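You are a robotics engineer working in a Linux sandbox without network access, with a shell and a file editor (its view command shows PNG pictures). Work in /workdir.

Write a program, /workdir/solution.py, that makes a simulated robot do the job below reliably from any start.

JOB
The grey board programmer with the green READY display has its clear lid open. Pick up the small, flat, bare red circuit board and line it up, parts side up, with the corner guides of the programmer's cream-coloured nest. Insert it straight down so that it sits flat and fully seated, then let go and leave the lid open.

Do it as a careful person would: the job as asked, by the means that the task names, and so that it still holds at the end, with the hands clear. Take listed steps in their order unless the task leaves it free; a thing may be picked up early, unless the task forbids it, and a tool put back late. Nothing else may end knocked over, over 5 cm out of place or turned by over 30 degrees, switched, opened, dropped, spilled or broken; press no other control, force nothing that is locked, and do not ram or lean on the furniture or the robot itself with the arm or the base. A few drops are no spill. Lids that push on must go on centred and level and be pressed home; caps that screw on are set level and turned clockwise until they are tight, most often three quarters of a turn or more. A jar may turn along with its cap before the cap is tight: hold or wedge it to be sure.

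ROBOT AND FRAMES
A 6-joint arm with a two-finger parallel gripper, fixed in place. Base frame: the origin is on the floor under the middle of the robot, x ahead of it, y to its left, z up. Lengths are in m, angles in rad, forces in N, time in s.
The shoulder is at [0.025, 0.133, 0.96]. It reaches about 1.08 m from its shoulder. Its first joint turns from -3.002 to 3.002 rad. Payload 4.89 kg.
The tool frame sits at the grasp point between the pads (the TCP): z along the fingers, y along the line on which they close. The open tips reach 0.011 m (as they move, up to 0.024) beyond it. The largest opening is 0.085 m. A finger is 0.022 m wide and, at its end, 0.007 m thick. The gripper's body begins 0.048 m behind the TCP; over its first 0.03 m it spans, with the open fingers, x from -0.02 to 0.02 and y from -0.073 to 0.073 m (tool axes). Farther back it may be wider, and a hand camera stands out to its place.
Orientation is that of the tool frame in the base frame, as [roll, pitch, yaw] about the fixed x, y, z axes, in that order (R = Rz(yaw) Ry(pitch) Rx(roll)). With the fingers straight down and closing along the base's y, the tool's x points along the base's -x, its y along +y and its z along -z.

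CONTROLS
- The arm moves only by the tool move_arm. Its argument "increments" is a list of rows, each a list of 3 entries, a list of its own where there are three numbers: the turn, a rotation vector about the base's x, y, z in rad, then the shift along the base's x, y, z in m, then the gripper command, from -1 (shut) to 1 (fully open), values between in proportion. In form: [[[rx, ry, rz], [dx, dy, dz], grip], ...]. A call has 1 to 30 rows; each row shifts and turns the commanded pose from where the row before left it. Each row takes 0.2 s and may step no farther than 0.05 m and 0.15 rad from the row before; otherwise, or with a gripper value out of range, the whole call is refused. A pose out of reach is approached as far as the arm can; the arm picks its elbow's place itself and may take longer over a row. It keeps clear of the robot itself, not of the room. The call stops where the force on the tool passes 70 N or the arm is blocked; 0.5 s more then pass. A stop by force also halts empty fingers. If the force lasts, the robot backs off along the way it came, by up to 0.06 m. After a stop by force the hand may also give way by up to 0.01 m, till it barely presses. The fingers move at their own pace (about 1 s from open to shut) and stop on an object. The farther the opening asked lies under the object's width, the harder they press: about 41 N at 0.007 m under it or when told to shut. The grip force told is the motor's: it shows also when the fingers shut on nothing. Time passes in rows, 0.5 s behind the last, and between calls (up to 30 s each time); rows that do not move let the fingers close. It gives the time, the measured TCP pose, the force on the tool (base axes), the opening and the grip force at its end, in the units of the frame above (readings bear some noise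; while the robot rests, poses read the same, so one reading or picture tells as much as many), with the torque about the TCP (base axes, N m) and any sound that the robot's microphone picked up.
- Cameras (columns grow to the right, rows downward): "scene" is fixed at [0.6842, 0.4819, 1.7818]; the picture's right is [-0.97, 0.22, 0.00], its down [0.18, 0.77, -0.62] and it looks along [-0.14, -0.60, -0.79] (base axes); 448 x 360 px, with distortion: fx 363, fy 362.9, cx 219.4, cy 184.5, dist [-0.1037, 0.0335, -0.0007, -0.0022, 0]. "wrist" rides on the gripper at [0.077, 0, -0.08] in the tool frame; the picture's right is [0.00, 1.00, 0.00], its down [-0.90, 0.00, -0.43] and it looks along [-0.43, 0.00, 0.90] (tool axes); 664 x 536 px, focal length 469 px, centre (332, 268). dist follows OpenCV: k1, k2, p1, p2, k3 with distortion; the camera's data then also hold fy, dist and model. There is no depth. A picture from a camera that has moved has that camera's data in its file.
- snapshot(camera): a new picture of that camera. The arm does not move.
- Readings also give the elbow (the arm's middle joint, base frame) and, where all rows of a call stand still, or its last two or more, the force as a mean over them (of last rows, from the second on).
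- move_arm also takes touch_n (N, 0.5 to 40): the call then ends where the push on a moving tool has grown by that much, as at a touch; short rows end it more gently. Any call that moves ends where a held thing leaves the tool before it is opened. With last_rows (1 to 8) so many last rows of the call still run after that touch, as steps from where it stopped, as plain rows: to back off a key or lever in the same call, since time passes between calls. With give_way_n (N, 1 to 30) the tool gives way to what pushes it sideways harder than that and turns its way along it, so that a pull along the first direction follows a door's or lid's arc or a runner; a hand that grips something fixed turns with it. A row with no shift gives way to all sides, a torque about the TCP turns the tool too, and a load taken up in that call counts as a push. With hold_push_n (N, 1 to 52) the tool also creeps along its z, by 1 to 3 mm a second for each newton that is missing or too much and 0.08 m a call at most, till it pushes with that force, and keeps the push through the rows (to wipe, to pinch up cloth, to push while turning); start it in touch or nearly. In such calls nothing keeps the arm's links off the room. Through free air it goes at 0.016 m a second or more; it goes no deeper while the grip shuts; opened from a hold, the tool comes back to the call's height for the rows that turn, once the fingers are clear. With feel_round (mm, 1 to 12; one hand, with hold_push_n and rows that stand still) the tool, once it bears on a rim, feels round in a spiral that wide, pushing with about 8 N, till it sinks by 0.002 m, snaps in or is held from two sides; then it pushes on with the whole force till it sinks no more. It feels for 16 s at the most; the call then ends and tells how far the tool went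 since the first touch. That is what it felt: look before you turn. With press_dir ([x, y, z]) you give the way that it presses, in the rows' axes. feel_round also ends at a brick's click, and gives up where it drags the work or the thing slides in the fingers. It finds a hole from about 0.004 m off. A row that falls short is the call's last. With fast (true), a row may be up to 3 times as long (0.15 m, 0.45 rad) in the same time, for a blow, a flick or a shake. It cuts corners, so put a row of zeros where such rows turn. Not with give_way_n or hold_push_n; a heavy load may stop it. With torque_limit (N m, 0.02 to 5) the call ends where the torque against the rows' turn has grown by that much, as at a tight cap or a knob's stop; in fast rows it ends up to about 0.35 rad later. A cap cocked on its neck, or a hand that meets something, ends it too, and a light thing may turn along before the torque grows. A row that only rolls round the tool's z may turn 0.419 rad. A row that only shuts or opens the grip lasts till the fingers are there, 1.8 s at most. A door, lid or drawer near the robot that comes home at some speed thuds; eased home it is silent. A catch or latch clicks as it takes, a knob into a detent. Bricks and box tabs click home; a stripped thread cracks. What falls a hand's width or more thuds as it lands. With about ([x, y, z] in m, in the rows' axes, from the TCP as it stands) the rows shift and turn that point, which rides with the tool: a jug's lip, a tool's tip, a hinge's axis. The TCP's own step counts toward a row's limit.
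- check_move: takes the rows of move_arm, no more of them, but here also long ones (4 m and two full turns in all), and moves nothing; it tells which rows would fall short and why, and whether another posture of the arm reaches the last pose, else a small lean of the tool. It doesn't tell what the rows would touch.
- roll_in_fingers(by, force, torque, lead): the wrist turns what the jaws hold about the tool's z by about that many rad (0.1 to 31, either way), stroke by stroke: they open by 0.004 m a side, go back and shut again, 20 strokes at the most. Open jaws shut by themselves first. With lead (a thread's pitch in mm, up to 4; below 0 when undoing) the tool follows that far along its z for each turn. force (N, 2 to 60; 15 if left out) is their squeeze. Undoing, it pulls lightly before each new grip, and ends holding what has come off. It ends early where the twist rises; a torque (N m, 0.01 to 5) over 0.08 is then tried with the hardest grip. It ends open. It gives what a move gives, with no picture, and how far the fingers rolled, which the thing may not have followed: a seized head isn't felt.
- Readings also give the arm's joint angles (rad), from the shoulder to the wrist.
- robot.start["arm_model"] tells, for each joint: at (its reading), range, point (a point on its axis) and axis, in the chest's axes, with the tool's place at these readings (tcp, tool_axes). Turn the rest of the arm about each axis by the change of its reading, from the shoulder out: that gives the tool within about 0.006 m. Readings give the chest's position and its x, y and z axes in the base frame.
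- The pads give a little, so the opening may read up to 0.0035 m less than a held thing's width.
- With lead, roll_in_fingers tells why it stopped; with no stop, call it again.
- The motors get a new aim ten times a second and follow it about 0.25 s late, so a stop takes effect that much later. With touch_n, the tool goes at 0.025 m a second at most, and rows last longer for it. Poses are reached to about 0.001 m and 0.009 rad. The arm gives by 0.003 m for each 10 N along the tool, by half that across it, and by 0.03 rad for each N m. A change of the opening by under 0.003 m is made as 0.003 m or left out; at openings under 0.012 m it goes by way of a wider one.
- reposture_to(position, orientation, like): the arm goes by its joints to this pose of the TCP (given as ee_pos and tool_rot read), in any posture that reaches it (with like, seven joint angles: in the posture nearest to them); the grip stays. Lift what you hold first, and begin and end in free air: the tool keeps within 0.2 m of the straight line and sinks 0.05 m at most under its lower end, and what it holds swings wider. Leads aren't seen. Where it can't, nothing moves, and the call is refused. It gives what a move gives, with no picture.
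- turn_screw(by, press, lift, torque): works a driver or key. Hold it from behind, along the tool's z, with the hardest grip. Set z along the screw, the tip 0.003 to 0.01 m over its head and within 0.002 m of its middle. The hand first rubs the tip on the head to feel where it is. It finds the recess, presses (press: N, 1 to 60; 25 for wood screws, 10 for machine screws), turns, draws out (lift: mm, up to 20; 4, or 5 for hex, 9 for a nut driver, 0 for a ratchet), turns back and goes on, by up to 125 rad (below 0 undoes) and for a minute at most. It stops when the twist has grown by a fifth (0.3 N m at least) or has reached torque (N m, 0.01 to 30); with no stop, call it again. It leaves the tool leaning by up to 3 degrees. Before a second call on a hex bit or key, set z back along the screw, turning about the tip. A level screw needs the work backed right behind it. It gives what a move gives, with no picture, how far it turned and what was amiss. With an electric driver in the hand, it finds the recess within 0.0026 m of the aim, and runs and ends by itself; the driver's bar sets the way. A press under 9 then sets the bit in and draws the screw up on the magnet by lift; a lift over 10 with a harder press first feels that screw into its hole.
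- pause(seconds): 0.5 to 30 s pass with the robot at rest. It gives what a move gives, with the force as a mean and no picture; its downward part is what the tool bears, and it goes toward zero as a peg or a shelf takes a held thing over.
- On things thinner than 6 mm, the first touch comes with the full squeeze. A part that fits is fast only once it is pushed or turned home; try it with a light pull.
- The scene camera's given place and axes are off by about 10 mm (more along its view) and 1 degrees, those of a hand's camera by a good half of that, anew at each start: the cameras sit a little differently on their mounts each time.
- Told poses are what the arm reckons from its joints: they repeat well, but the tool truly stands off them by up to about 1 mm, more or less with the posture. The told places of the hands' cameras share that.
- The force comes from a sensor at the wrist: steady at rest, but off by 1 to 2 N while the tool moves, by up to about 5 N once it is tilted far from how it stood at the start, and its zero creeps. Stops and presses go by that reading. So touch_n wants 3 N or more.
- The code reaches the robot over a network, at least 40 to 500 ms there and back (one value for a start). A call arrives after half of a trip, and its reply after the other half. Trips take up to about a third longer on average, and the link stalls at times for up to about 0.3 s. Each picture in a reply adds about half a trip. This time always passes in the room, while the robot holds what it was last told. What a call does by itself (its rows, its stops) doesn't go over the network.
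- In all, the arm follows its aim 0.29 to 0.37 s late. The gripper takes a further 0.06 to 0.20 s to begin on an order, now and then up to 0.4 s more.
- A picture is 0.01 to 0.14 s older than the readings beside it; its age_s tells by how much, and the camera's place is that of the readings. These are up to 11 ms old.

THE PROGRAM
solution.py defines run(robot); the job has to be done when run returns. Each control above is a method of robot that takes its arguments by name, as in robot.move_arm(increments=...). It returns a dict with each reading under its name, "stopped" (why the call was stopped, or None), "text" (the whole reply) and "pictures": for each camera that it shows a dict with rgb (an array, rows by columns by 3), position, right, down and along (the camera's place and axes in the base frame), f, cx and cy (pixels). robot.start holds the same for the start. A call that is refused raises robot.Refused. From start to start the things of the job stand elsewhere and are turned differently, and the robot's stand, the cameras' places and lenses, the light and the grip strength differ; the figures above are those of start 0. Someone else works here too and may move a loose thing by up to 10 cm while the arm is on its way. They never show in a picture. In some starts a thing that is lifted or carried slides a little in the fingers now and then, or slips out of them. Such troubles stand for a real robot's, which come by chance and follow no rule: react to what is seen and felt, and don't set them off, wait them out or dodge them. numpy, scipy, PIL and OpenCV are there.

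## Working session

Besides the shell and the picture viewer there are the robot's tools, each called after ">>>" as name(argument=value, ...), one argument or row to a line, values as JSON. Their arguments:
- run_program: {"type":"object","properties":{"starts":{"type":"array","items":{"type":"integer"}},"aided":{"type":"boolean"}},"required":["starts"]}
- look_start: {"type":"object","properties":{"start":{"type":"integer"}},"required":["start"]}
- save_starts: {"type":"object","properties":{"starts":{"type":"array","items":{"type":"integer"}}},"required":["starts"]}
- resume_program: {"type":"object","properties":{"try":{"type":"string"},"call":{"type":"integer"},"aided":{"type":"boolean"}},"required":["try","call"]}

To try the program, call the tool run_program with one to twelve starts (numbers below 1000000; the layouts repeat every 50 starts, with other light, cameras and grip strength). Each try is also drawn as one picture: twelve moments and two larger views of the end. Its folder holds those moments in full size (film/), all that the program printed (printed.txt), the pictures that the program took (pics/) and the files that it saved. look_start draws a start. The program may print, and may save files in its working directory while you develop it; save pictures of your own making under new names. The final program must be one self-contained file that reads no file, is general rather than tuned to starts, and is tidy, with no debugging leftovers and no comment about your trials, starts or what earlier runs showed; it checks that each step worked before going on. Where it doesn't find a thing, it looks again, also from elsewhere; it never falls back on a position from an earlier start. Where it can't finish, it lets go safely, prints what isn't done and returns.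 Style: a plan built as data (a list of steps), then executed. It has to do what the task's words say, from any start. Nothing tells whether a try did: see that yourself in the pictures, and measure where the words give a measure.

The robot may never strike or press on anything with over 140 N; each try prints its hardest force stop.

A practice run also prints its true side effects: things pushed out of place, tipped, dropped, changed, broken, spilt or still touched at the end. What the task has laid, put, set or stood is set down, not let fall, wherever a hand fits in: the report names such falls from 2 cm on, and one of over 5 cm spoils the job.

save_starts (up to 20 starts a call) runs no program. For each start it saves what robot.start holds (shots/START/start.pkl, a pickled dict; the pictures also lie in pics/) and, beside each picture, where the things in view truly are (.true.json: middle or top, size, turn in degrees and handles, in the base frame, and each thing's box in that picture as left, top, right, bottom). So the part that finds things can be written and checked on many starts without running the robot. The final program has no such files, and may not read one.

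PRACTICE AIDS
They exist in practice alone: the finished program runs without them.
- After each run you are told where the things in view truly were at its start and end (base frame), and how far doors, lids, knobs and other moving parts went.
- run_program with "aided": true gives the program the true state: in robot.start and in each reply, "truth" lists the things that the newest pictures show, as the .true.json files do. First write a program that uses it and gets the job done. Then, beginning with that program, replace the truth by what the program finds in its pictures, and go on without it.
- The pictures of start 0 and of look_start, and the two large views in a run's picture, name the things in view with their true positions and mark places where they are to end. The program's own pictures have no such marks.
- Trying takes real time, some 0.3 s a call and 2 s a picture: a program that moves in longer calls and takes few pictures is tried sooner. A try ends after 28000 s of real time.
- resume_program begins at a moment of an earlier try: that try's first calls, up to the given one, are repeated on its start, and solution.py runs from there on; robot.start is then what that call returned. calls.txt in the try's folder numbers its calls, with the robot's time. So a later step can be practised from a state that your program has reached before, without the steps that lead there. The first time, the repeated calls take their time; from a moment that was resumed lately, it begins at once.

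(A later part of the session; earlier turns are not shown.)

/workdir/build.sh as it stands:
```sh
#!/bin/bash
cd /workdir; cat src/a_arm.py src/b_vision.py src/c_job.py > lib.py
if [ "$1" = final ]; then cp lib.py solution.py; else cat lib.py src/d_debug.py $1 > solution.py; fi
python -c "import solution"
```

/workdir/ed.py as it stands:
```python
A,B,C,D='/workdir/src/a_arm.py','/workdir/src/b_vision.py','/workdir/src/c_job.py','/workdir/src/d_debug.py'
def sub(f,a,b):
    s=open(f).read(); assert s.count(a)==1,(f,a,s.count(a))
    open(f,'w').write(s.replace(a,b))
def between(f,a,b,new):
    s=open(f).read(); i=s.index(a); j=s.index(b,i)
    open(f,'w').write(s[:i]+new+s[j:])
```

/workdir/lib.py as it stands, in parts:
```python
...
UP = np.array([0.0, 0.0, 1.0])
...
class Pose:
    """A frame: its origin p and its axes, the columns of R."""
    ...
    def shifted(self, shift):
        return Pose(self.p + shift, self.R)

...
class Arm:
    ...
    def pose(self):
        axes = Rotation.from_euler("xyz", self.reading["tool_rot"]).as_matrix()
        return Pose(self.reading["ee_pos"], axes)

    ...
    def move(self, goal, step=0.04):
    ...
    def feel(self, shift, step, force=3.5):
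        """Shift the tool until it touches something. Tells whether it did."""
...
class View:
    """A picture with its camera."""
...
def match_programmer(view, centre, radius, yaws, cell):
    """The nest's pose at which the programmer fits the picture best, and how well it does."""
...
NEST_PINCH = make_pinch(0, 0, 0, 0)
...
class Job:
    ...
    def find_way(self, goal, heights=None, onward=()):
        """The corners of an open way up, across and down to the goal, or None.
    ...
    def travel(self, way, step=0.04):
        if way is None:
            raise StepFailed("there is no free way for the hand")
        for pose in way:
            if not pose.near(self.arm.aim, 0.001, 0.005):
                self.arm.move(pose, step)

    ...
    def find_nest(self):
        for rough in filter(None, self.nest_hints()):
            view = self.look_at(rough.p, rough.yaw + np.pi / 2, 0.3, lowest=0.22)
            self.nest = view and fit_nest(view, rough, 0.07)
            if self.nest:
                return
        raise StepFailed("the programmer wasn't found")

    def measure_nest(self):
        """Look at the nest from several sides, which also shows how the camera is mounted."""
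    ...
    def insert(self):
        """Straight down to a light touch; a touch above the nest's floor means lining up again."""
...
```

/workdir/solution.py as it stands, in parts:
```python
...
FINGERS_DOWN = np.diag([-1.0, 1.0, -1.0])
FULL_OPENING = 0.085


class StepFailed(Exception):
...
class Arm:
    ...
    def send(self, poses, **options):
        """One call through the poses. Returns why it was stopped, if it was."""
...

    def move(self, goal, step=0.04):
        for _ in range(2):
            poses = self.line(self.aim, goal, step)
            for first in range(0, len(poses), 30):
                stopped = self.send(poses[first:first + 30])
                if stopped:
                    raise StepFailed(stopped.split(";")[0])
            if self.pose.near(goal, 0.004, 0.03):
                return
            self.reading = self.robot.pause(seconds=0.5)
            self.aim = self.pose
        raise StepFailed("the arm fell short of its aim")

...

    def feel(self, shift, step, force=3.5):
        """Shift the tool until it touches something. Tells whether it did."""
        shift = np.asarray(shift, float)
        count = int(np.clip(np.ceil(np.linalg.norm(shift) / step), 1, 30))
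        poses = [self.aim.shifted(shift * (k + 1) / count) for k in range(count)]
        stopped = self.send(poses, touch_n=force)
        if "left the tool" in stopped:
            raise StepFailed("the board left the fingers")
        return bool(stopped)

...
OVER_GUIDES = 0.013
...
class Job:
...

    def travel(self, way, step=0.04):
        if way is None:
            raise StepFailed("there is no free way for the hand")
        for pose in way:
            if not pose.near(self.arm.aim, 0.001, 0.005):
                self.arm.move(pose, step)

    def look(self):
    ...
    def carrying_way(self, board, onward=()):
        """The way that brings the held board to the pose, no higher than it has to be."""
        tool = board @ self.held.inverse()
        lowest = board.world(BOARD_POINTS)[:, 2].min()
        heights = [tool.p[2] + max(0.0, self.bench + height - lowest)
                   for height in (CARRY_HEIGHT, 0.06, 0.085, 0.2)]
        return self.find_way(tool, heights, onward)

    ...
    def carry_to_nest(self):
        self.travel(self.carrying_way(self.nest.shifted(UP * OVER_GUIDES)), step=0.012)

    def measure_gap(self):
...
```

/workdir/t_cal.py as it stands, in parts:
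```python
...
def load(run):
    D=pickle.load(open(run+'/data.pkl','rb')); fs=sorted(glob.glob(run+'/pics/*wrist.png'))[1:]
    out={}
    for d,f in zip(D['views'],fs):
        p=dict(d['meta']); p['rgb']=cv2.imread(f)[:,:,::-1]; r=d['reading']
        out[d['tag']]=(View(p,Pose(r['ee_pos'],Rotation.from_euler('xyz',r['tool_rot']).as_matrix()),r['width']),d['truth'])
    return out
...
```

>>> run_program(
  starts=[248,249,250,251,252,253,254,255,256,257,258,259],
)

```text
start 248: the program ran to its end; ended at 237 s after 194 calls; force stops 0; side effects: none; picture: runs/045_start248/film.png
truly, at the start (base frame, m): circuit board middle [0.901, -0.031, 0.906], turned 92.0 degrees; programmer's nest top [0.847, -0.3, 0.942], turned -90.0 degrees; display lens middle [0.83, -0.08, 0.904], turned -90.0 degrees; probe lead plug middle [0.87, 0.171, 0.905], turned 76.0 degrees
truly, at the end (base frame, m): circuit board middle [0.847, -0.313, 0.945], turned -90.0 degrees; programmer's nest top [0.847, -0.313, 0.942], turned -90.0 degrees; display lens middle [0.83, -0.08, 0.904], turned -90.0 degrees; probe lead plug middle [0.87, 0.171, 0.905], turned 76.0 degrees
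truly, parts that move: programmer lid turns from 0 (shut) to 105 (open) degrees: 105 at the start, 105 to 105 on the way, 105 at the end; flash button slides from 0 (shut) to 2 (open) mm: -0 at the start, -0 to -0 on the way, -0 at the end; hand pump plunger slides from 0 (shut) to 35 (open) mm: -0 at the start, -0 to -0 on the way, -0 at the end; red vent tap turns from 0 (shut) to 90 (open) degrees: 90 at the start, 90 to 90 on the way, 90 at the end; ribbed union nut turns from 0 (shut) to 360 (open) degrees: -0 at the start, -0 to -0 on the way, -0 at the end; board test button slides from 0 (shut) to 0 (open) mm: -0 at the start, -0 to -0 on the way, -0 at the end
pinch the board: the board isn't where it was
carry the board to the programmer: stopped in row 6: the held thing left the tool
carry the board to the programmer: stopped in row 9: the held thing left the tool
carry the board to the programmer: stopped in row 7: the held thing left the tool
carry it over the nest: stopped in row 10: the held thing left the tool
check the grip: this grip doesn't fit the nest, so the board is laid down for a new one
The board is seated in the nest and the hand is clear.

start 249: the program ran to its end; ended at 85 s after 75 calls; force stops 0; side effects: none; picture: runs/045_start249/film.png
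truly, at the start (base frame, m): circuit board middle [0.891, -0.045, 0.906], turned -57.0 degrees; programmer's nest top [0.797, -0.25, 0.942], turned -90.0 degrees; flash button middle [0.727, -0.293, 0.943], slid to -0.0 (shut 0.0, open 0.002)
truly, at the end (base frame, m): circuit board middle [0.797, -0.25, 0.945], turned -90.0 degrees; programmer's nest top [0.797, -0.25, 0.942], turned -90.0 degrees; flash button middle [0.727, -0.293, 0.943], slid to -0.0 (shut 0.0, open 0.002)
truly, parts that move: flash button slides from 0 (shut) to 2 (open) mm: -0 at the start, -0 to -0 on the way, -0 at the end; programmer lid turns from 0 (shut) to 105 (open) degrees: 105 at the start, 105 to 105 on the way, 105 at the end; hand pump plunger slides from 0 (shut) to 35 (open) mm: -0 at the start, -0 to -0 on the way, -0 at the end; red vent tap turns from 0 (shut) to 90 (open) degrees: 90 at the start, 90 to 90 on the way, 90 at the end; ribbed union nut turns from 0 (shut) to 360 (open) degrees: -0 at the start, -0 to -0 on the way, -0 at the end; board test button slides from 0 (shut) to 0 (open) mm: -0 at the start, -0 to -0 on the way, -0 at the end
The board is seated in the nest and the hand is clear.

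start 250: the program ran to its end; ended at 78 s after 67 calls; force stops 0; side effects: none; picture: runs/045_start250/film.png
truly, at the start (base frame, m): circuit board middle [0.907, -0.015, 0.906], turned 137.0 degrees; programmer's nest top [0.797, -0.2, 0.942], turned -90.0 degrees; flash button middle [0.727, -0.243, 0.943], slid to -0.0 (shut 0.0, open 0.002); board programmer middle [0.785, -0.2, 0.927], turned -90.0 degrees; programmer lid middle [0.87, -0.2, 1.008], turned to 105.0 degrees (shut 0.0, open 105.0); display lens middle [0.78, 0.02, 0.904], turned -90.0 degrees; hand pump plunger middle [0.816, -0.36, 1.022], slid to -0.0 (shut 0.0, open 0.035)
truly, at the end (base frame, m): circuit board middle [0.797, -0.2, 0.945], turned -90.0 degrees; programmer's nest top [0.797, -0.2, 0.942], turned -90.0 degrees; flash button middle [0.727, -0.243, 0.943], slid to -0.0 (shut 0.0, open 0.002); board programmer middle [0.785, -0.2, 0.927], turned -90.0 degrees; programmer lid middle [0.87, -0.2, 1.008], turned to 105.0 degrees (shut 0.0, open 105.0); display lens middle [0.78, 0.02, 0.904], turned -90.0 degrees; hand pump plunger middle [0.816, -0.36, 1.022], slid to -0.0 (shut 0.0, open 0.035)
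truly, parts that move: flash button slides from 0 (shut) to 2 (open) mm: -0 at the start, -0 to -0 on the way, -0 at the end; programmer lid turns from 0 (shut) to 105 (open) degrees: 105 at the start, 105 to 105 on the way, 105 at the end; hand pump plunger slides from 0 (shut) to 35 (open) mm: -0 at the start, -0 to -0 on the way, -0 at the end; red vent tap turns from 0 (shut) to 90 (open) degrees: 90 at the start, 90 to 90 on the way, 90 at the end; ribbed union nut turns from 0 (shut) to 360 (open) degrees: 0 at the start, 0 to 0 on the way, 0 at the end; board test button slides from 0 (shut) to 0 (open) mm: -0 at the start, -0 to -0 on the way, -0 at the end
The board is seated in the nest and the hand is clear.

start 251: the program ran to its end; ended at 102 s after 68 calls; force stops 0; side effects: none; picture: runs/045_start251/film.png
truly, at the start (base frame, m): circuit board middle [0.767, 0.153, 0.906], turned 48.0 degrees; programmer's nest top [0.747, -0.2, 0.942], turned -90.0 degrees; flash button middle [0.677, -0.243, 0.943], slid to -0.0 (shut 0.0, open 0.002); programmer lid middle [0.82, -0.2, 1.008], turned to 105.0 degrees (shut 0.0, open 105.0); board programmer middle [0.735, -0.2, 0.927], turned -90.0 degrees; hand pump plunger middle [0.766, -0.36, 1.022], slid to -0.0 (shut 0.0, open 0.035); display lens middle [0.73, 0.02, 0.904], turned -90.0 degrees; air proof tester middle [0.73, -0.4, 0.942], turned -90.0 degrees; red vent tap middle [0.722, -0.442, 0.953], turned to 90.0 degrees (shut 0.0, open 90.0)
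truly, at the end (base frame, m): circuit board middle [0.747, -0.2, 0.945], turned -90.0 degrees; programmer's nest top [0.747, -0.2, 0.942], turned -90.0 degrees; flash button middle [0.677, -0.243, 0.943], slid to -0.0 (shut 0.0, open 0.002); programmer lid middle [0.82, -0.2, 1.008], turned to 105.0 degrees (shut 0.0, open 105.0); board programmer middle [0.735, -0.2, 0.927], turned -90.0 degrees; hand pump plunger middle [0.766, -0.36, 1.022], slid to -0.0 (shut 0.0, open 0.035); display lens middle [0.73, 0.02, 0.904], turned -90.0 degrees; air proof tester middle [0.73, -0.4, 0.942], turned -90.0 degrees; red vent tap middle [0.722, -0.442, 0.953], turned to 90.0 degrees (shut 0.0, open 90.0)
truly, parts that move: flash button slides from 0 (shut) to 2 (open) mm: -0 at the start, -0 to -0 on the way, -0 at the end; programmer lid turns from 0 (shut) to 105 (open) degrees: 105 at the start, 105 to 105 on the way, 105 at the end; hand pump plunger slides from 0 (shut) to 35 (open) mm: -0 at the start, -0 to -0 on the way, -0 at the end; red vent tap turns from 0 (shut) to 90 (open) degrees: 90 at the start, 90 to 90 on the way, 90 at the end; ribbed union nut turns from 0 (shut) to 360 (open) degrees: -0 at the start, -0 to -0 on the way, -0 at the end; board test button slides from 0 (shut) to 0 (open) mm: -0 at the start, -0 to -0 on the way, -0 at the end; meter power button slides from 0 (shut) to 1 (open) mm: -0 at the start, -0 to -0 on the way, -0 at the end
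The board is seated in the nest and the hand is clear.

start 252: the program ran to its end; ended at 89 s after 82 calls; force stops 0; side effects: none; picture: runs/045_start252/film.png
truly, at the start (base frame, m): circuit board middle [0.849, -0.104, 0.906], turned -63.0 degrees; programmer's nest top [0.797, -0.3, 0.942], turned -90.0 degrees; flash button middle [0.727, -0.343, 0.943], slid to -0.0 (shut 0.0, open 0.002)
truly, at the end (base frame, m): circuit board middle [0.797, -0.3, 0.945], turned -90.0 degrees; programmer's nest top [0.797, -0.3, 0.942], turned -90.0 degrees; flash button middle [0.727, -0.343, 0.943], slid to -0.0 (shut 0.0, open 0.002)
truly, parts that move: flash button slides from 0 (shut) to 2 (open) mm: -0 at the start, -0 to -0 on the way, -0 at the end; programmer lid turns from 0 (shut) to 105 (open) degrees: 105 at the start, 105 to 105 on the way, 105 at the end; hand pump plunger slides from 0 (shut) to 35 (open) mm: -0 at the start, -0 to -0 on the way, -0 at the end; red vent tap turns from 0 (shut) to 90 (open) degrees: 90 at the start, 90 to 90 on the way, 90 at the end; ribbed union nut turns from 0 (shut) to 360 (open) degrees: -0 at the start, -0 to -0 on the way, -0 at the end; board test button slides from 0 (shut) to 0 (open) mm: -0 at the start, -0 to -0 on the way, -0 at the end
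pinch the board: the board isn't where it was
The board is seated in the nest and the hand is clear.

start 253: the program ran to its end; ended at 85 s after 75 calls; force stops 0; side effects: none; picture: runs/045_start253/film.png
truly, at the start (base frame, m): circuit board middle [0.809, 0.068, 0.906], turned -107.0 degrees; programmer's nest top [0.797, -0.3, 0.942], turned -90.0 degrees
truly, at the end (base frame, m): circuit board middle [0.797, -0.3, 0.945], turned -90.0 degrees; programmer's nest top [0.797, -0.3, 0.942], turned -90.0 degrees
truly, parts that move: programmer lid turns from 0 (shut) to 105 (open) degrees: 105 at the start, 105 to 105 on the way, 105 at the end; hand pump plunger slides from 0 (shut) to 35 (open) mm: -0 at the start, -0 to -0 on the way, -0 at the end; red vent tap turns from 0 (shut) to 90 (open) degrees: 90 at the start, 90 to 90 on the way, 90 at the end; flash button slides from 0 (shut) to 2 (open) mm: -0 at the start, -0 to -0 on the way, -0 at the end; ribbed union nut turns from 0 (shut) to 360 (open) degrees: -0 at the start, -0 to -0 on the way, -0 at the end; board test button slides from 0 (shut) to 0 (open) mm: -0 at the start, -0 to -0 on the way, -0 at the end; meter power button slides from 0 (shut) to 1 (open) mm: -0 at the start, -0 to -0 on the way, -0 at the end
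The board is seated in the nest and the hand is clear.

start 254: the program ran to its end; ended at 131 s after 110 calls; force stops 0; side effects: none; picture: runs/045_start254/film.png
truly, at the start (base frame, m): circuit board middle [0.839, 0.106, 0.906], turned 179.0 degrees; programmer's nest top [0.797, -0.2, 0.942], turned -90.0 degrees; flash button middle [0.727, -0.243, 0.943], slid to -0.0 (shut 0.0, open 0.002); hand pump plunger middle [0.816, -0.36, 1.022], slid to -0.0 (shut 0.0, open 0.035); red vent tap middle [0.772, -0.442, 0.953], turned to 90.0 degrees (shut 0.0, open 90.0); air proof tester middle [0.78, -0.4, 0.942], turned -90.0 degrees
truly, at the end (base frame, m): circuit board middle [0.797, -0.2, 0.945], turned -90.0 degrees; programmer's nest top [0.797, -0.2, 0.942], turned -90.0 degrees; flash button middle [0.727, -0.243, 0.943], slid to -0.0 (shut 0.0, open 0.002); hand pump plunger middle [0.816, -0.36, 1.022], slid to -0.0 (shut 0.0, open 0.035); red vent tap middle [0.772, -0.442, 0.953], turned to 90.0 degrees (shut 0.0, open 90.0); air proof tester middle [0.78, -0.4, 0.942], turned -90.0 degrees
truly, parts that move: flash button slides from 0 (shut) to 2 (open) mm: -0 at the start, -0 to -0 on the way, -0 at the end; hand pump plunger slides from 0 (shut) to 35 (open) mm: -0 at the start, -0 to -0 on the way, -0 at the end; red vent tap turns from 0 (shut) to 90 (open) degrees: 90 at the start, 90 to 90 on the way, 90 at the end; programmer lid turns from 0 (shut) to 105 (open) degrees: 105 at the start, 105 to 105 on the way, 105 at the end; ribbed union nut turns from 0 (shut) to 360 (open) degrees: -0 at the start, -0 to -0 on the way, -0 at the end; meter power button slides from 0 (shut) to 1 (open)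 mm: -0 at the start, -0 to -0 on the way, -0 at the end; board test button slides from 0 (shut) to 0 (open) mm: -0 at the start, -0 to -0 on the way, -0 at the end
carry the board to the programmer: stopped in row 12: the held thing left the tool
pinch the board: stopped in row 4: the held thing left the tool
The board is seated in the nest and the hand is clear.

start 255: the program ran to its end; ended at 82 s after 68 calls; force stops 0; side effects: none; picture: runs/045_start255/film.png
truly, at the start (base frame, m): circuit board middle [0.857, 0.052, 0.906], turned 27.0 degrees; programmer's nest top [0.847, -0.25, 0.942], turned -90.0 degrees; flash button middle [0.777, -0.293, 0.943], slid to -0.0 (shut 0.0, open 0.002)
truly, at the end (base frame, m): circuit board middle [0.847, -0.25, 0.945], turned -90.0 degrees; programmer's nest top [0.847, -0.25, 0.942], turned -90.0 degrees; flash button middle [0.777, -0.293, 0.943], slid to -0.0 (shut 0.0, open 0.002)
truly, parts that move: flash button slides from 0 (shut) to 2 (open) mm: -0 at the start, -0 to -0 on the way, -0 at the end; programmer lid turns from 0 (shut) to 105 (open) degrees: 105 at the start, 105 to 105 on the way, 105 at the end; hand pump plunger slides from 0 (shut) to 35 (open) mm: -0 at the start, -0 to -0 on the way, -0 at the end; red vent tap turns from 0 (shut) to 90 (open) degrees: 90 at the start, 90 to 90 on the way, 90 at the end; ribbed union nut turns from 0 (shut) to 360 (open) degrees: -0 at the start, -0 to -0 on the way, -0 at the end; meter power button slides from 0 (shut) to 1 (open) mm: -0 at the start, -0 to -0 on the way, -0 at the end; board test button slides from 0 (shut) to 0 (open) mm: -0 at the start, -0 to -0 on the way, -0 at the end; grey union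 nut turns from 0 (shut) to 360 (open) degrees: 0 at the start, 0 to 0 on the way, 0 at the end
The board is seated in the nest and the hand is clear.

start 256: the program ran to its end; ended at 195 s after 157 calls; force stops 0; side effects: none; picture: runs/045_start256/film.png
truly, at the start (base frame, m): circuit board middle [0.847, 0.037, 0.906], turned 85.0 degrees; programmer's nest top [0.797, -0.25, 0.942], turned -90.0 degrees; flash button middle [0.727, -0.293, 0.943], slid to -0.0 (shut 0.0, open 0.002)
truly, at the end (base frame, m): circuit board middle [0.797, -0.25, 0.945], turned -90.0 degrees; programmer's nest top [0.797, -0.25, 0.942], turned -90.0 degrees; flash button middle [0.727, -0.293, 0.943], slid to -0.0 (shut 0.0, open 0.002)
truly, parts that move: flash button slides from 0 (shut) to 2 (open) mm: -0 at the start, -0 to -0 on the way, -0 at the end; programmer lid turns from 0 (shut) to 105 (open) degrees: 105 at the start, 105 to 105 on the way, 105 at the end; hand pump plunger slides from 0 (shut) to 35 (open) mm: -0 at the start, -0 to -0 on the way, -0 at the end; red vent tap turns from 0 (shut) to 90 (open) degrees: 90 at the start, 90 to 90 on the way, 90 at the end; ribbed union nut turns from 0 (shut) to 360 (open) degrees: -0 at the start, -0 to -0 on the way, -0 at the end; meter power button slides from 0 (shut) to 1 (open) mm: -0 at the start, -0 to -0 on the way, -0 at the end; board test button slides from 0 (shut) to 0 (open) mm: -0 at the start, -0 to -0 on the way, -0 at the end; grey union nut turns from 0 (shut) to 360 (open) degrees: 0 at the start, 0 to 0 on the way, 0 at the end
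pinch the board: the board isn't where it was
check the grip: this grip doesn't fit the nest, so the board is laid down for a new one
empty the hand: stopped in row 13: the held thing left the tool
carry the board to the programmer: the board isn't seen in the fingers
empty the hand: stopped in row 1: the held thing left the tool
check the grip: this grip doesn't fit the nest, so the board is laid down for a new one
The board is seated in the nest and the hand is clear.

start 257: the program ran to its end; ended at 78 s after 66 calls; force stops 0; side effects: none; picture: runs/045_start257/film.png
truly, at the start (base frame, m): circuit board middle [0.822, -0.064, 0.906], turned -34.0 degrees; programmer's nest top [0.747, -0.3, 0.942], turned -90.0 degrees; flash button middle [0.677, -0.343, 0.943], slid to -0.0 (shut 0.0, open 0.002)
truly, at the end (base frame, m): circuit board middle [0.747, -0.3, 0.945], turned -90.0 degrees; programmer's nest top [0.747, -0.3, 0.942], turned -90.0 degrees; flash button middle [0.677, -0.343, 0.943], slid to -0.0 (shut 0.0, open 0.002)
truly, parts that move: flash button slides from 0 (shut) to 2 (open) mm: -0 at the start, -0 to -0 on the way, -0 at the end; programmer lid turns from 0 (shut) to 105 (open) degrees: 105 at the start, 105 to 105 on the way, 105 at the end; hand pump plunger slides from 0 (shut) to 35 (open) mm: -0 at the start, -0 to -0 on the way, -0 at the end; red vent tap turns from 0 (shut) to 90 (open) degrees: 90 at the start, 90 to 90 on the way, 90 at the end; ribbed union nut turns from 0 (shut) to 360 (open) degrees: -0 at the start, -0 to -0 on the way, -0 at the end; board test button slides from 0 (shut) to 0 (open) mm: -0 at the start, -0 to -0 on the way, -0 at the end
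The board is seated in the nest and the hand is clear.

start 258: the program ran to its end; ended at 128 s after 83 calls; force stops 0; side effects: none; picture: runs/045_start258/film.png
truly, at the start (base frame, m): circuit board middle [0.904, -0.021, 0.906], turned 4.0 degrees; programmer's nest top [0.847, -0.3, 0.942], turned -90.0 degrees
truly, at the end (base frame, m): circuit board middle [0.847, -0.3, 0.945], turned -90.0 degrees; programmer's nest top [0.847, -0.3, 0.942], turned -90.0 degrees
truly, parts that move: programmer lid turns from 0 (shut) to 105 (open) degrees: 105 at the start, 105 to 105 on the way, 105 at the end; flash button slides from 0 (shut) to 2 (open) mm: -0 at the start, -0 to -0 on the way, -0 at the end; hand pump plunger slides from 0 (shut) to 35 (open) mm: -0 at the start, -0 to -0 on the way, -0 at the end; red vent tap turns from 0 (shut) to 90 (open) degrees: 90 at the start, 90 to 90 on the way, 90 at the end; ribbed union nut turns from 0 (shut) to 360 (open) degrees: -0 at the start, -0 to -0 on the way, -0 at the end; board test button slides from 0 (shut) to 0 (open) mm: -0 at the start, -0 to -0 on the way, -0 at the end; meter power button slides from 0 (shut) to 1 (open) mm: -0 at the start, -0 to -0 on the way, -0 at the end; grey union nut turns from 0 (shut) to 360 (open) degrees: 0 at the start, 0 to 0 on the way, 0 at the end
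pinch the board: the board isn't where it was
The board is seated in the nest and the hand is clear.

start 259: the program ran to its end; ended at 134 s after 106 calls; force stops 0; side effects: none; picture: runs/045_start259/film.png
truly, at the start (base frame, m): circuit board middle [0.866, -0.045, 0.906], turned 135.0 degrees; programmer's nest top [0.797, -0.25, 0.942], turned -90.0 degrees
truly, at the end (base frame, m): circuit board middle [0.797, -0.25, 0.945], turned -90.0 degrees; programmer's nest top [0.797, -0.25, 0.942], turned -90.0 degrees
truly, parts that move: programmer lid turns from 0 (shut) to 105 (open) degrees: 105 at the start, 105 to 105 on the way, 105 at the end; flash button slides from 0 (shut) to 2 (open) mm: -0 at the start, -0 to -0 on the way, -0 at the end; hand pump plunger slides from 0 (shut) to 35 (open) mm: -0 at the start, -0 to -0 on the way, -0 at the end; red vent tap turns from 0 (shut) to 90 (open) degrees: 90 at the start, 90 to 90 on the way, 90 at the end; board test button slides from 0 (shut) to 0 (open) mm: -0 at the start, -0 to -0 on the way, -0 at the end; ribbed union nut turns from 0 (shut) to 360 (open) degrees: -0 at the start, -0 to -0 on the way, -0 at the end
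pinch the board: the board isn't where it was
carry the board to the programmer: stopped in row 4: the held thing left the tool
The board is seated in the nest and the hand is clear.
```

```bash
cd /workdir && python - <<'EOF'
import glob,cv2,numpy as np
fs=sorted(glob.glob('runs/045_start248/pics/*wrist.png'))
snaps=[l.split()[:2] for l in open('runs/045_start248/calls.txt') if 'snapshot' in l]
print(len(fs),len(snaps))
ims=[]
for f,s in list(zip(fs[1:],snaps))[-16:-4]:
    a=cv2.resize(cv2.imread(f),(332,268),interpolation=cv2.INTER_AREA)
    cv2.putText(a,f.split('/')[-1][:3]+' call %s %ss'%tuple(s),(2,14),0,.5,(0,255,255),1); ims.append(a)
cv2.imwrite('pics/m248.png',np.vstack([np.hstack(ims[i:i+4]) for i in range(0,len(ims),4)]))
EOF
```

```text
42 41
```

View /workdir/pics/m248.png

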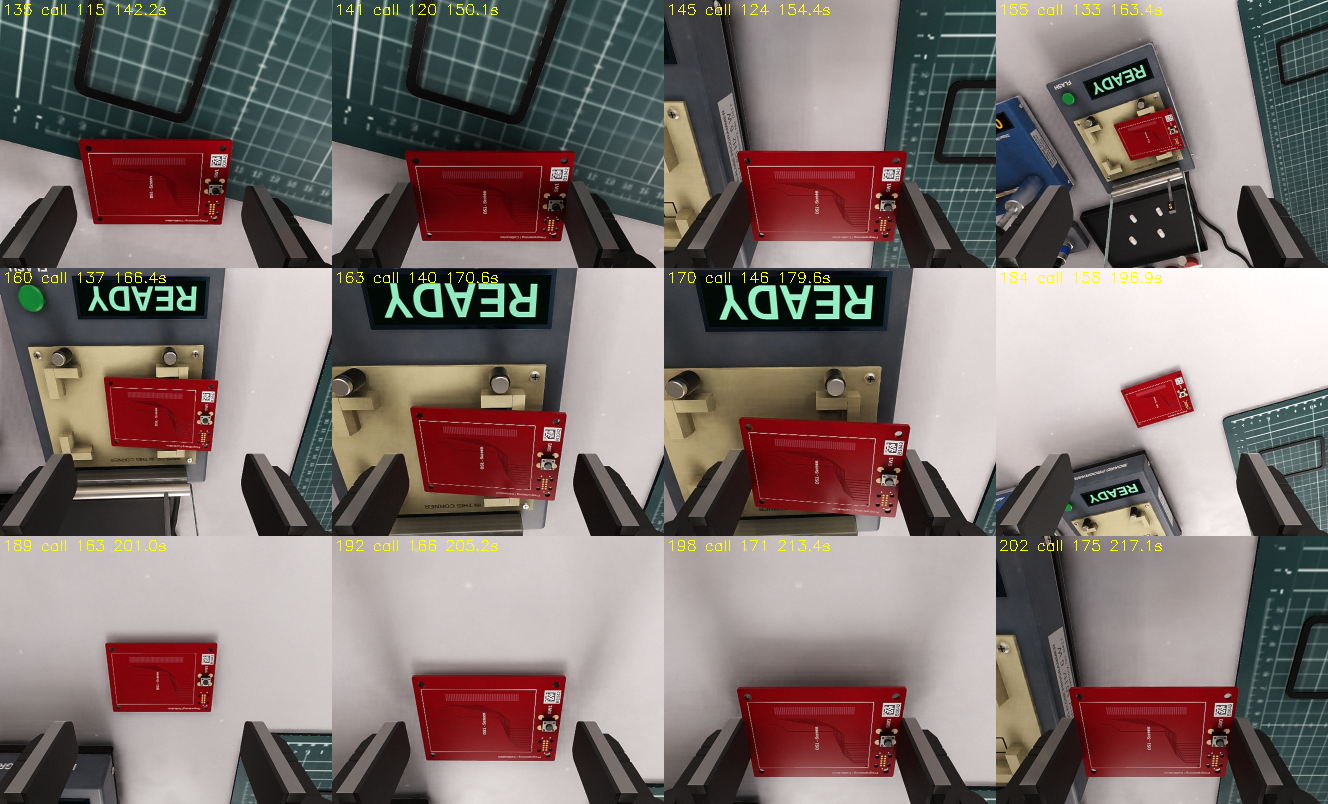

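```bash
cd /workdir && cat > /tmp/t.py <<'EOF'
import sys,json,glob; sys.path.insert(0,'/workdir')
from lib import *
np.set_printoptions(suppress=True,precision=1)
for n in ('004','007','011','155','160','163','170'):
    fs=glob.glob(f'runs/045_start248/pics/{n}_wrist.png')
    if not fs: continue
    j=json.load(open(fs[0][:-4]+'.json')); j['rgb']=cv2.imread(fs[0])[:,:,::-1]
    v=View(j)
    s,g=match_programmer(v,np.array([0.847,-0.305,0.942]),0.04,-np.pi/2+np.radians([-4,-2,0,2,4]),0.002)
    print(n,round(s,2),g and np.round(g.p*1e3,1),g and round(np.degrees(g.yaw),1),'cam',np.round(v.camera.p*1e3))
EOF
python /tmp/t.py; sed -n '124,133p' runs/045_start248/calls.txt | paste -sd' '
```

```text
007 0.78 [ 846. -300.  942.] -90.0 cam [ 715. -363. 1172.]
155 0.53 [ 846. -316.  942.] -90.0 cam [ 737. -236. 1199.]
160 0.5 [ 846.3 -314.   942. ] -88.0 cam [ 771. -295. 1091.]
163 0.49 [ 846.4 -310.1  942. ] -86.0 cam [ 771. -291. 1050.]
170 0.47 [ 846.4 -310.1  942. ] -86.0 cam [ 771. -292. 1048.]
124 154.4 s snapshot 125 154.6 s check_move 126 155.5 s move_arm 127 157.9 s move_arm 128 159.0 s move_arm 129 160.7 s move_arm 130 160.8 s check_move 131 161.7 s move_arm 132 163.4 s move_arm 133 163.4 s snapshot
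```

```bash
cd /workdir && cat > src/e_push.py <<'EOF'


def run(robot):
    job = Job(robot); arm = job.arm
    job.find_nest(); job.measure_nest()
    arm.opening = 0.07
    far = job.nest @ Pose([-0.12, 0, -0.02]) @ NEST_PINCH.tool
    job.travel(job.find_way(far.shifted(UP * 0.04)))
    for k in range(4):
        way = job.nest.R[:, 0] * (0.11 if k % 2 == 0 else -0.11)
        t = arm.reading["t"]
        print("free", arm.feel(way, 0.012, force=3.0), round(arm.reading["t"] - t, 1))
    arm.move(far)
    p = arm.pose.p
    print("push", arm.feel(job.nest.R[:, 0] * 0.035, 0.012, force=3.5), np.round((arm.pose.p - p) * 1e3, 1), arm.reading["wrist_force"])
    print(arm.reading["stopped"])
    arm.move(far.shifted(UP * 0.1))
EOF
cat lib.py src/e_push.py > solution.py
```

```text
(no output)
```

>>> run_program(
  starts=[248],
  aided=true,
)

```text
start 248: the program ran to its end; ended at 50 s after 34 calls; force stops 0; side effects: none; picture: runs/046_start248/film.png
truly, at the start (base frame, m): circuit board middle [0.901, -0.031, 0.906], turned 92.0 degrees; programmer's nest top [0.847, -0.3, 0.942], turned -90.0 degrees; display lens middle [0.83, -0.08, 0.904], turned -90.0 degrees; probe lead plug middle [0.87, 0.171, 0.905], turned 76.0 degrees
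truly, at the end (base frame, m): circuit board middle [0.901, -0.031, 0.906], turned 92.0 degrees; programmer's nest top [0.847, -0.303, 0.942], turned -90.0 degrees; programmer lid middle [0.92, -0.303, 1.008], turned to 105.0 degrees (shut 0.0, open 105.0); display lens middle [0.83, -0.08, 0.904], turned -90.0 degrees; board programmer middle [0.835, -0.303, 0.927], turned -90.0 degrees; board test button middle [0.902, -0.06, 0.911], slid to -0.0 (shut 0.0, open 0.0); four-pin plug middle [0.967, 0.002, 0.905], turned 20.0 degrees; four-core sensor lead middle [1.018, 0.005, 0.908]; hand pump plunger middle [0.866, -0.46, 1.022], slid to -0.0 (shut 0.0, open 0.035); antistatic tray middle [1.03, -0.365, 0.906], turned -90.0 degrees; air proof tester middle [0.83, -0.5, 0.942], turned -90.0 degrees; thread cap middle [1.135, -0.32, 0.905], turned -90.0 degrees; brass port plug middle [0.866, -0.534, 0.96], turned -90.0 degrees; steel pressure sensor middle [1.0, -0.495, 0.932], turned -90.0 degrees; thread cap middle [1.147, -0.36, 0.905], turned -90.0 degrees; red vent tap middle [0.822, -0.542, 0.953], turned to 90.0 degrees (shut 0.0, open 90.0)
truly, parts that move: programmer lid turns from 0 (shut) to 105 (open) degrees: 105 at the start, 105 to 105 on the way, 105 at the end; flash button slides from 0 (shut) to 2 (open) mm: -0 at the start, -0 to -0 on the way, -0 at the end; hand pump plunger slides from 0 (shut) to 35 (open) mm: -0 at the start, -0 to -0 on the way, -0 at the end; red vent tap turns from 0 (shut) to 90 (open) degrees: 90 at the start, 90 to 90 on the way, 90 at the end; board test button slides from 0 (shut) to 0 (open) mm: -0 at the start, -0 to -0 on the way, -0 at the end
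free False 5.1
free False 5.1
free False 5.1
free False 5.1
push True [ 0.3 -9.7  0.7] [0.6, 0.2, 0.7]
stopped in row 2: the force on the tool changed by as much as was asked; the commanded pose now lies on the row's line, as far along as the tool got
```

```bash
cd /workdir && python - <<'EOF'
from ed import *
sub(A,'''FULL_OPENING = 0.085
''','''FULL_OPENING = 0.085
LIGHT_TOUCH = 3.5
''')
sub(A,'''    def move(self, goal, step=0.04):''','''    def move(self, goal, step=0.04, **options):''')
sub(A,'''                stopped = self.send(poses[first:first + 30])
                if stopped:
''','''                stopped = self.send(poses[first:first + 30], **options)
                if stopped:
                    self.aim = self.pose
''')
sub(A,'''force=3.5):''','''force=LIGHT_TOUCH):''')
sub(C,'''    def travel(self, way, step=0.04):''','''    def travel(self, way, **options):''')
sub(C,'''                self.arm.move(pose, step)
''','''                self.arm.move(pose, **options)
''')
sub(C,'''        self.travel(self.carrying_way(self.nest.shifted(UP * OVER_GUIDES)), step=0.012)
''','''        """Slowly and stopping at a touch, since the programmer slides easily."""
        way = self.carrying_way(self.nest.shifted(UP * OVER_GUIDES))
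        self.travel(way, step=0.012, touch_n=LIGHT_TOUCH)
''')
EOF
./build.sh final && cp solution.py final_v4.py && rm -rf src_v4 && cp -r src src_v4 && diff final_v3.py final_v4.py; grep -n "travel(" solution.py
```

```text
20a21
> LIGHT_TOUCH = 3.5
221c222
<     def move(self, goal, step=0.04):
---
>     def move(self, goal, step=0.04, **options):
225c226
<                 stopped = self.send(poses[first:first + 30])
---
>                 stopped = self.send(poses[first:first + 30], **options)
226a228
>                     self.aim = self.pose
242c244
<     def feel(self, shift, step, force=3.5):
---
>     def feel(self, shift, step, force=LIGHT_TOUCH):
793c795
<     def travel(self, way, step=0.04):
---
>     def travel(self, way, **options):
798c800
<                 self.arm.move(pose, step)
---
>                 self.arm.move(pose, **options)
1106c1108,1110
<         self.travel(self.carrying_way(self.nest.shifted(UP * OVER_GUIDES)), step=0.012)
---
>         """Slowly and stopping at a touch, since the programmer slides easily."""
>         way = self.carrying_way(self.nest.shifted(UP * OVER_GUIDES))
>         self.travel(way, step=0.012, touch_n=LIGHT_TOUCH)
795:    def travel(self, way, **options):
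817:                self.travel(way)
836:        self.travel(self.find_way(self.arm.home_pose))
981:        self.travel(way)
1078:        self.travel(way, step=0.02)
1101:            self.travel(self.carrying_way(beside), step=0.02)
1110:        self.travel(way, step=0.012, touch_n=LIGHT_TOUCH)
```

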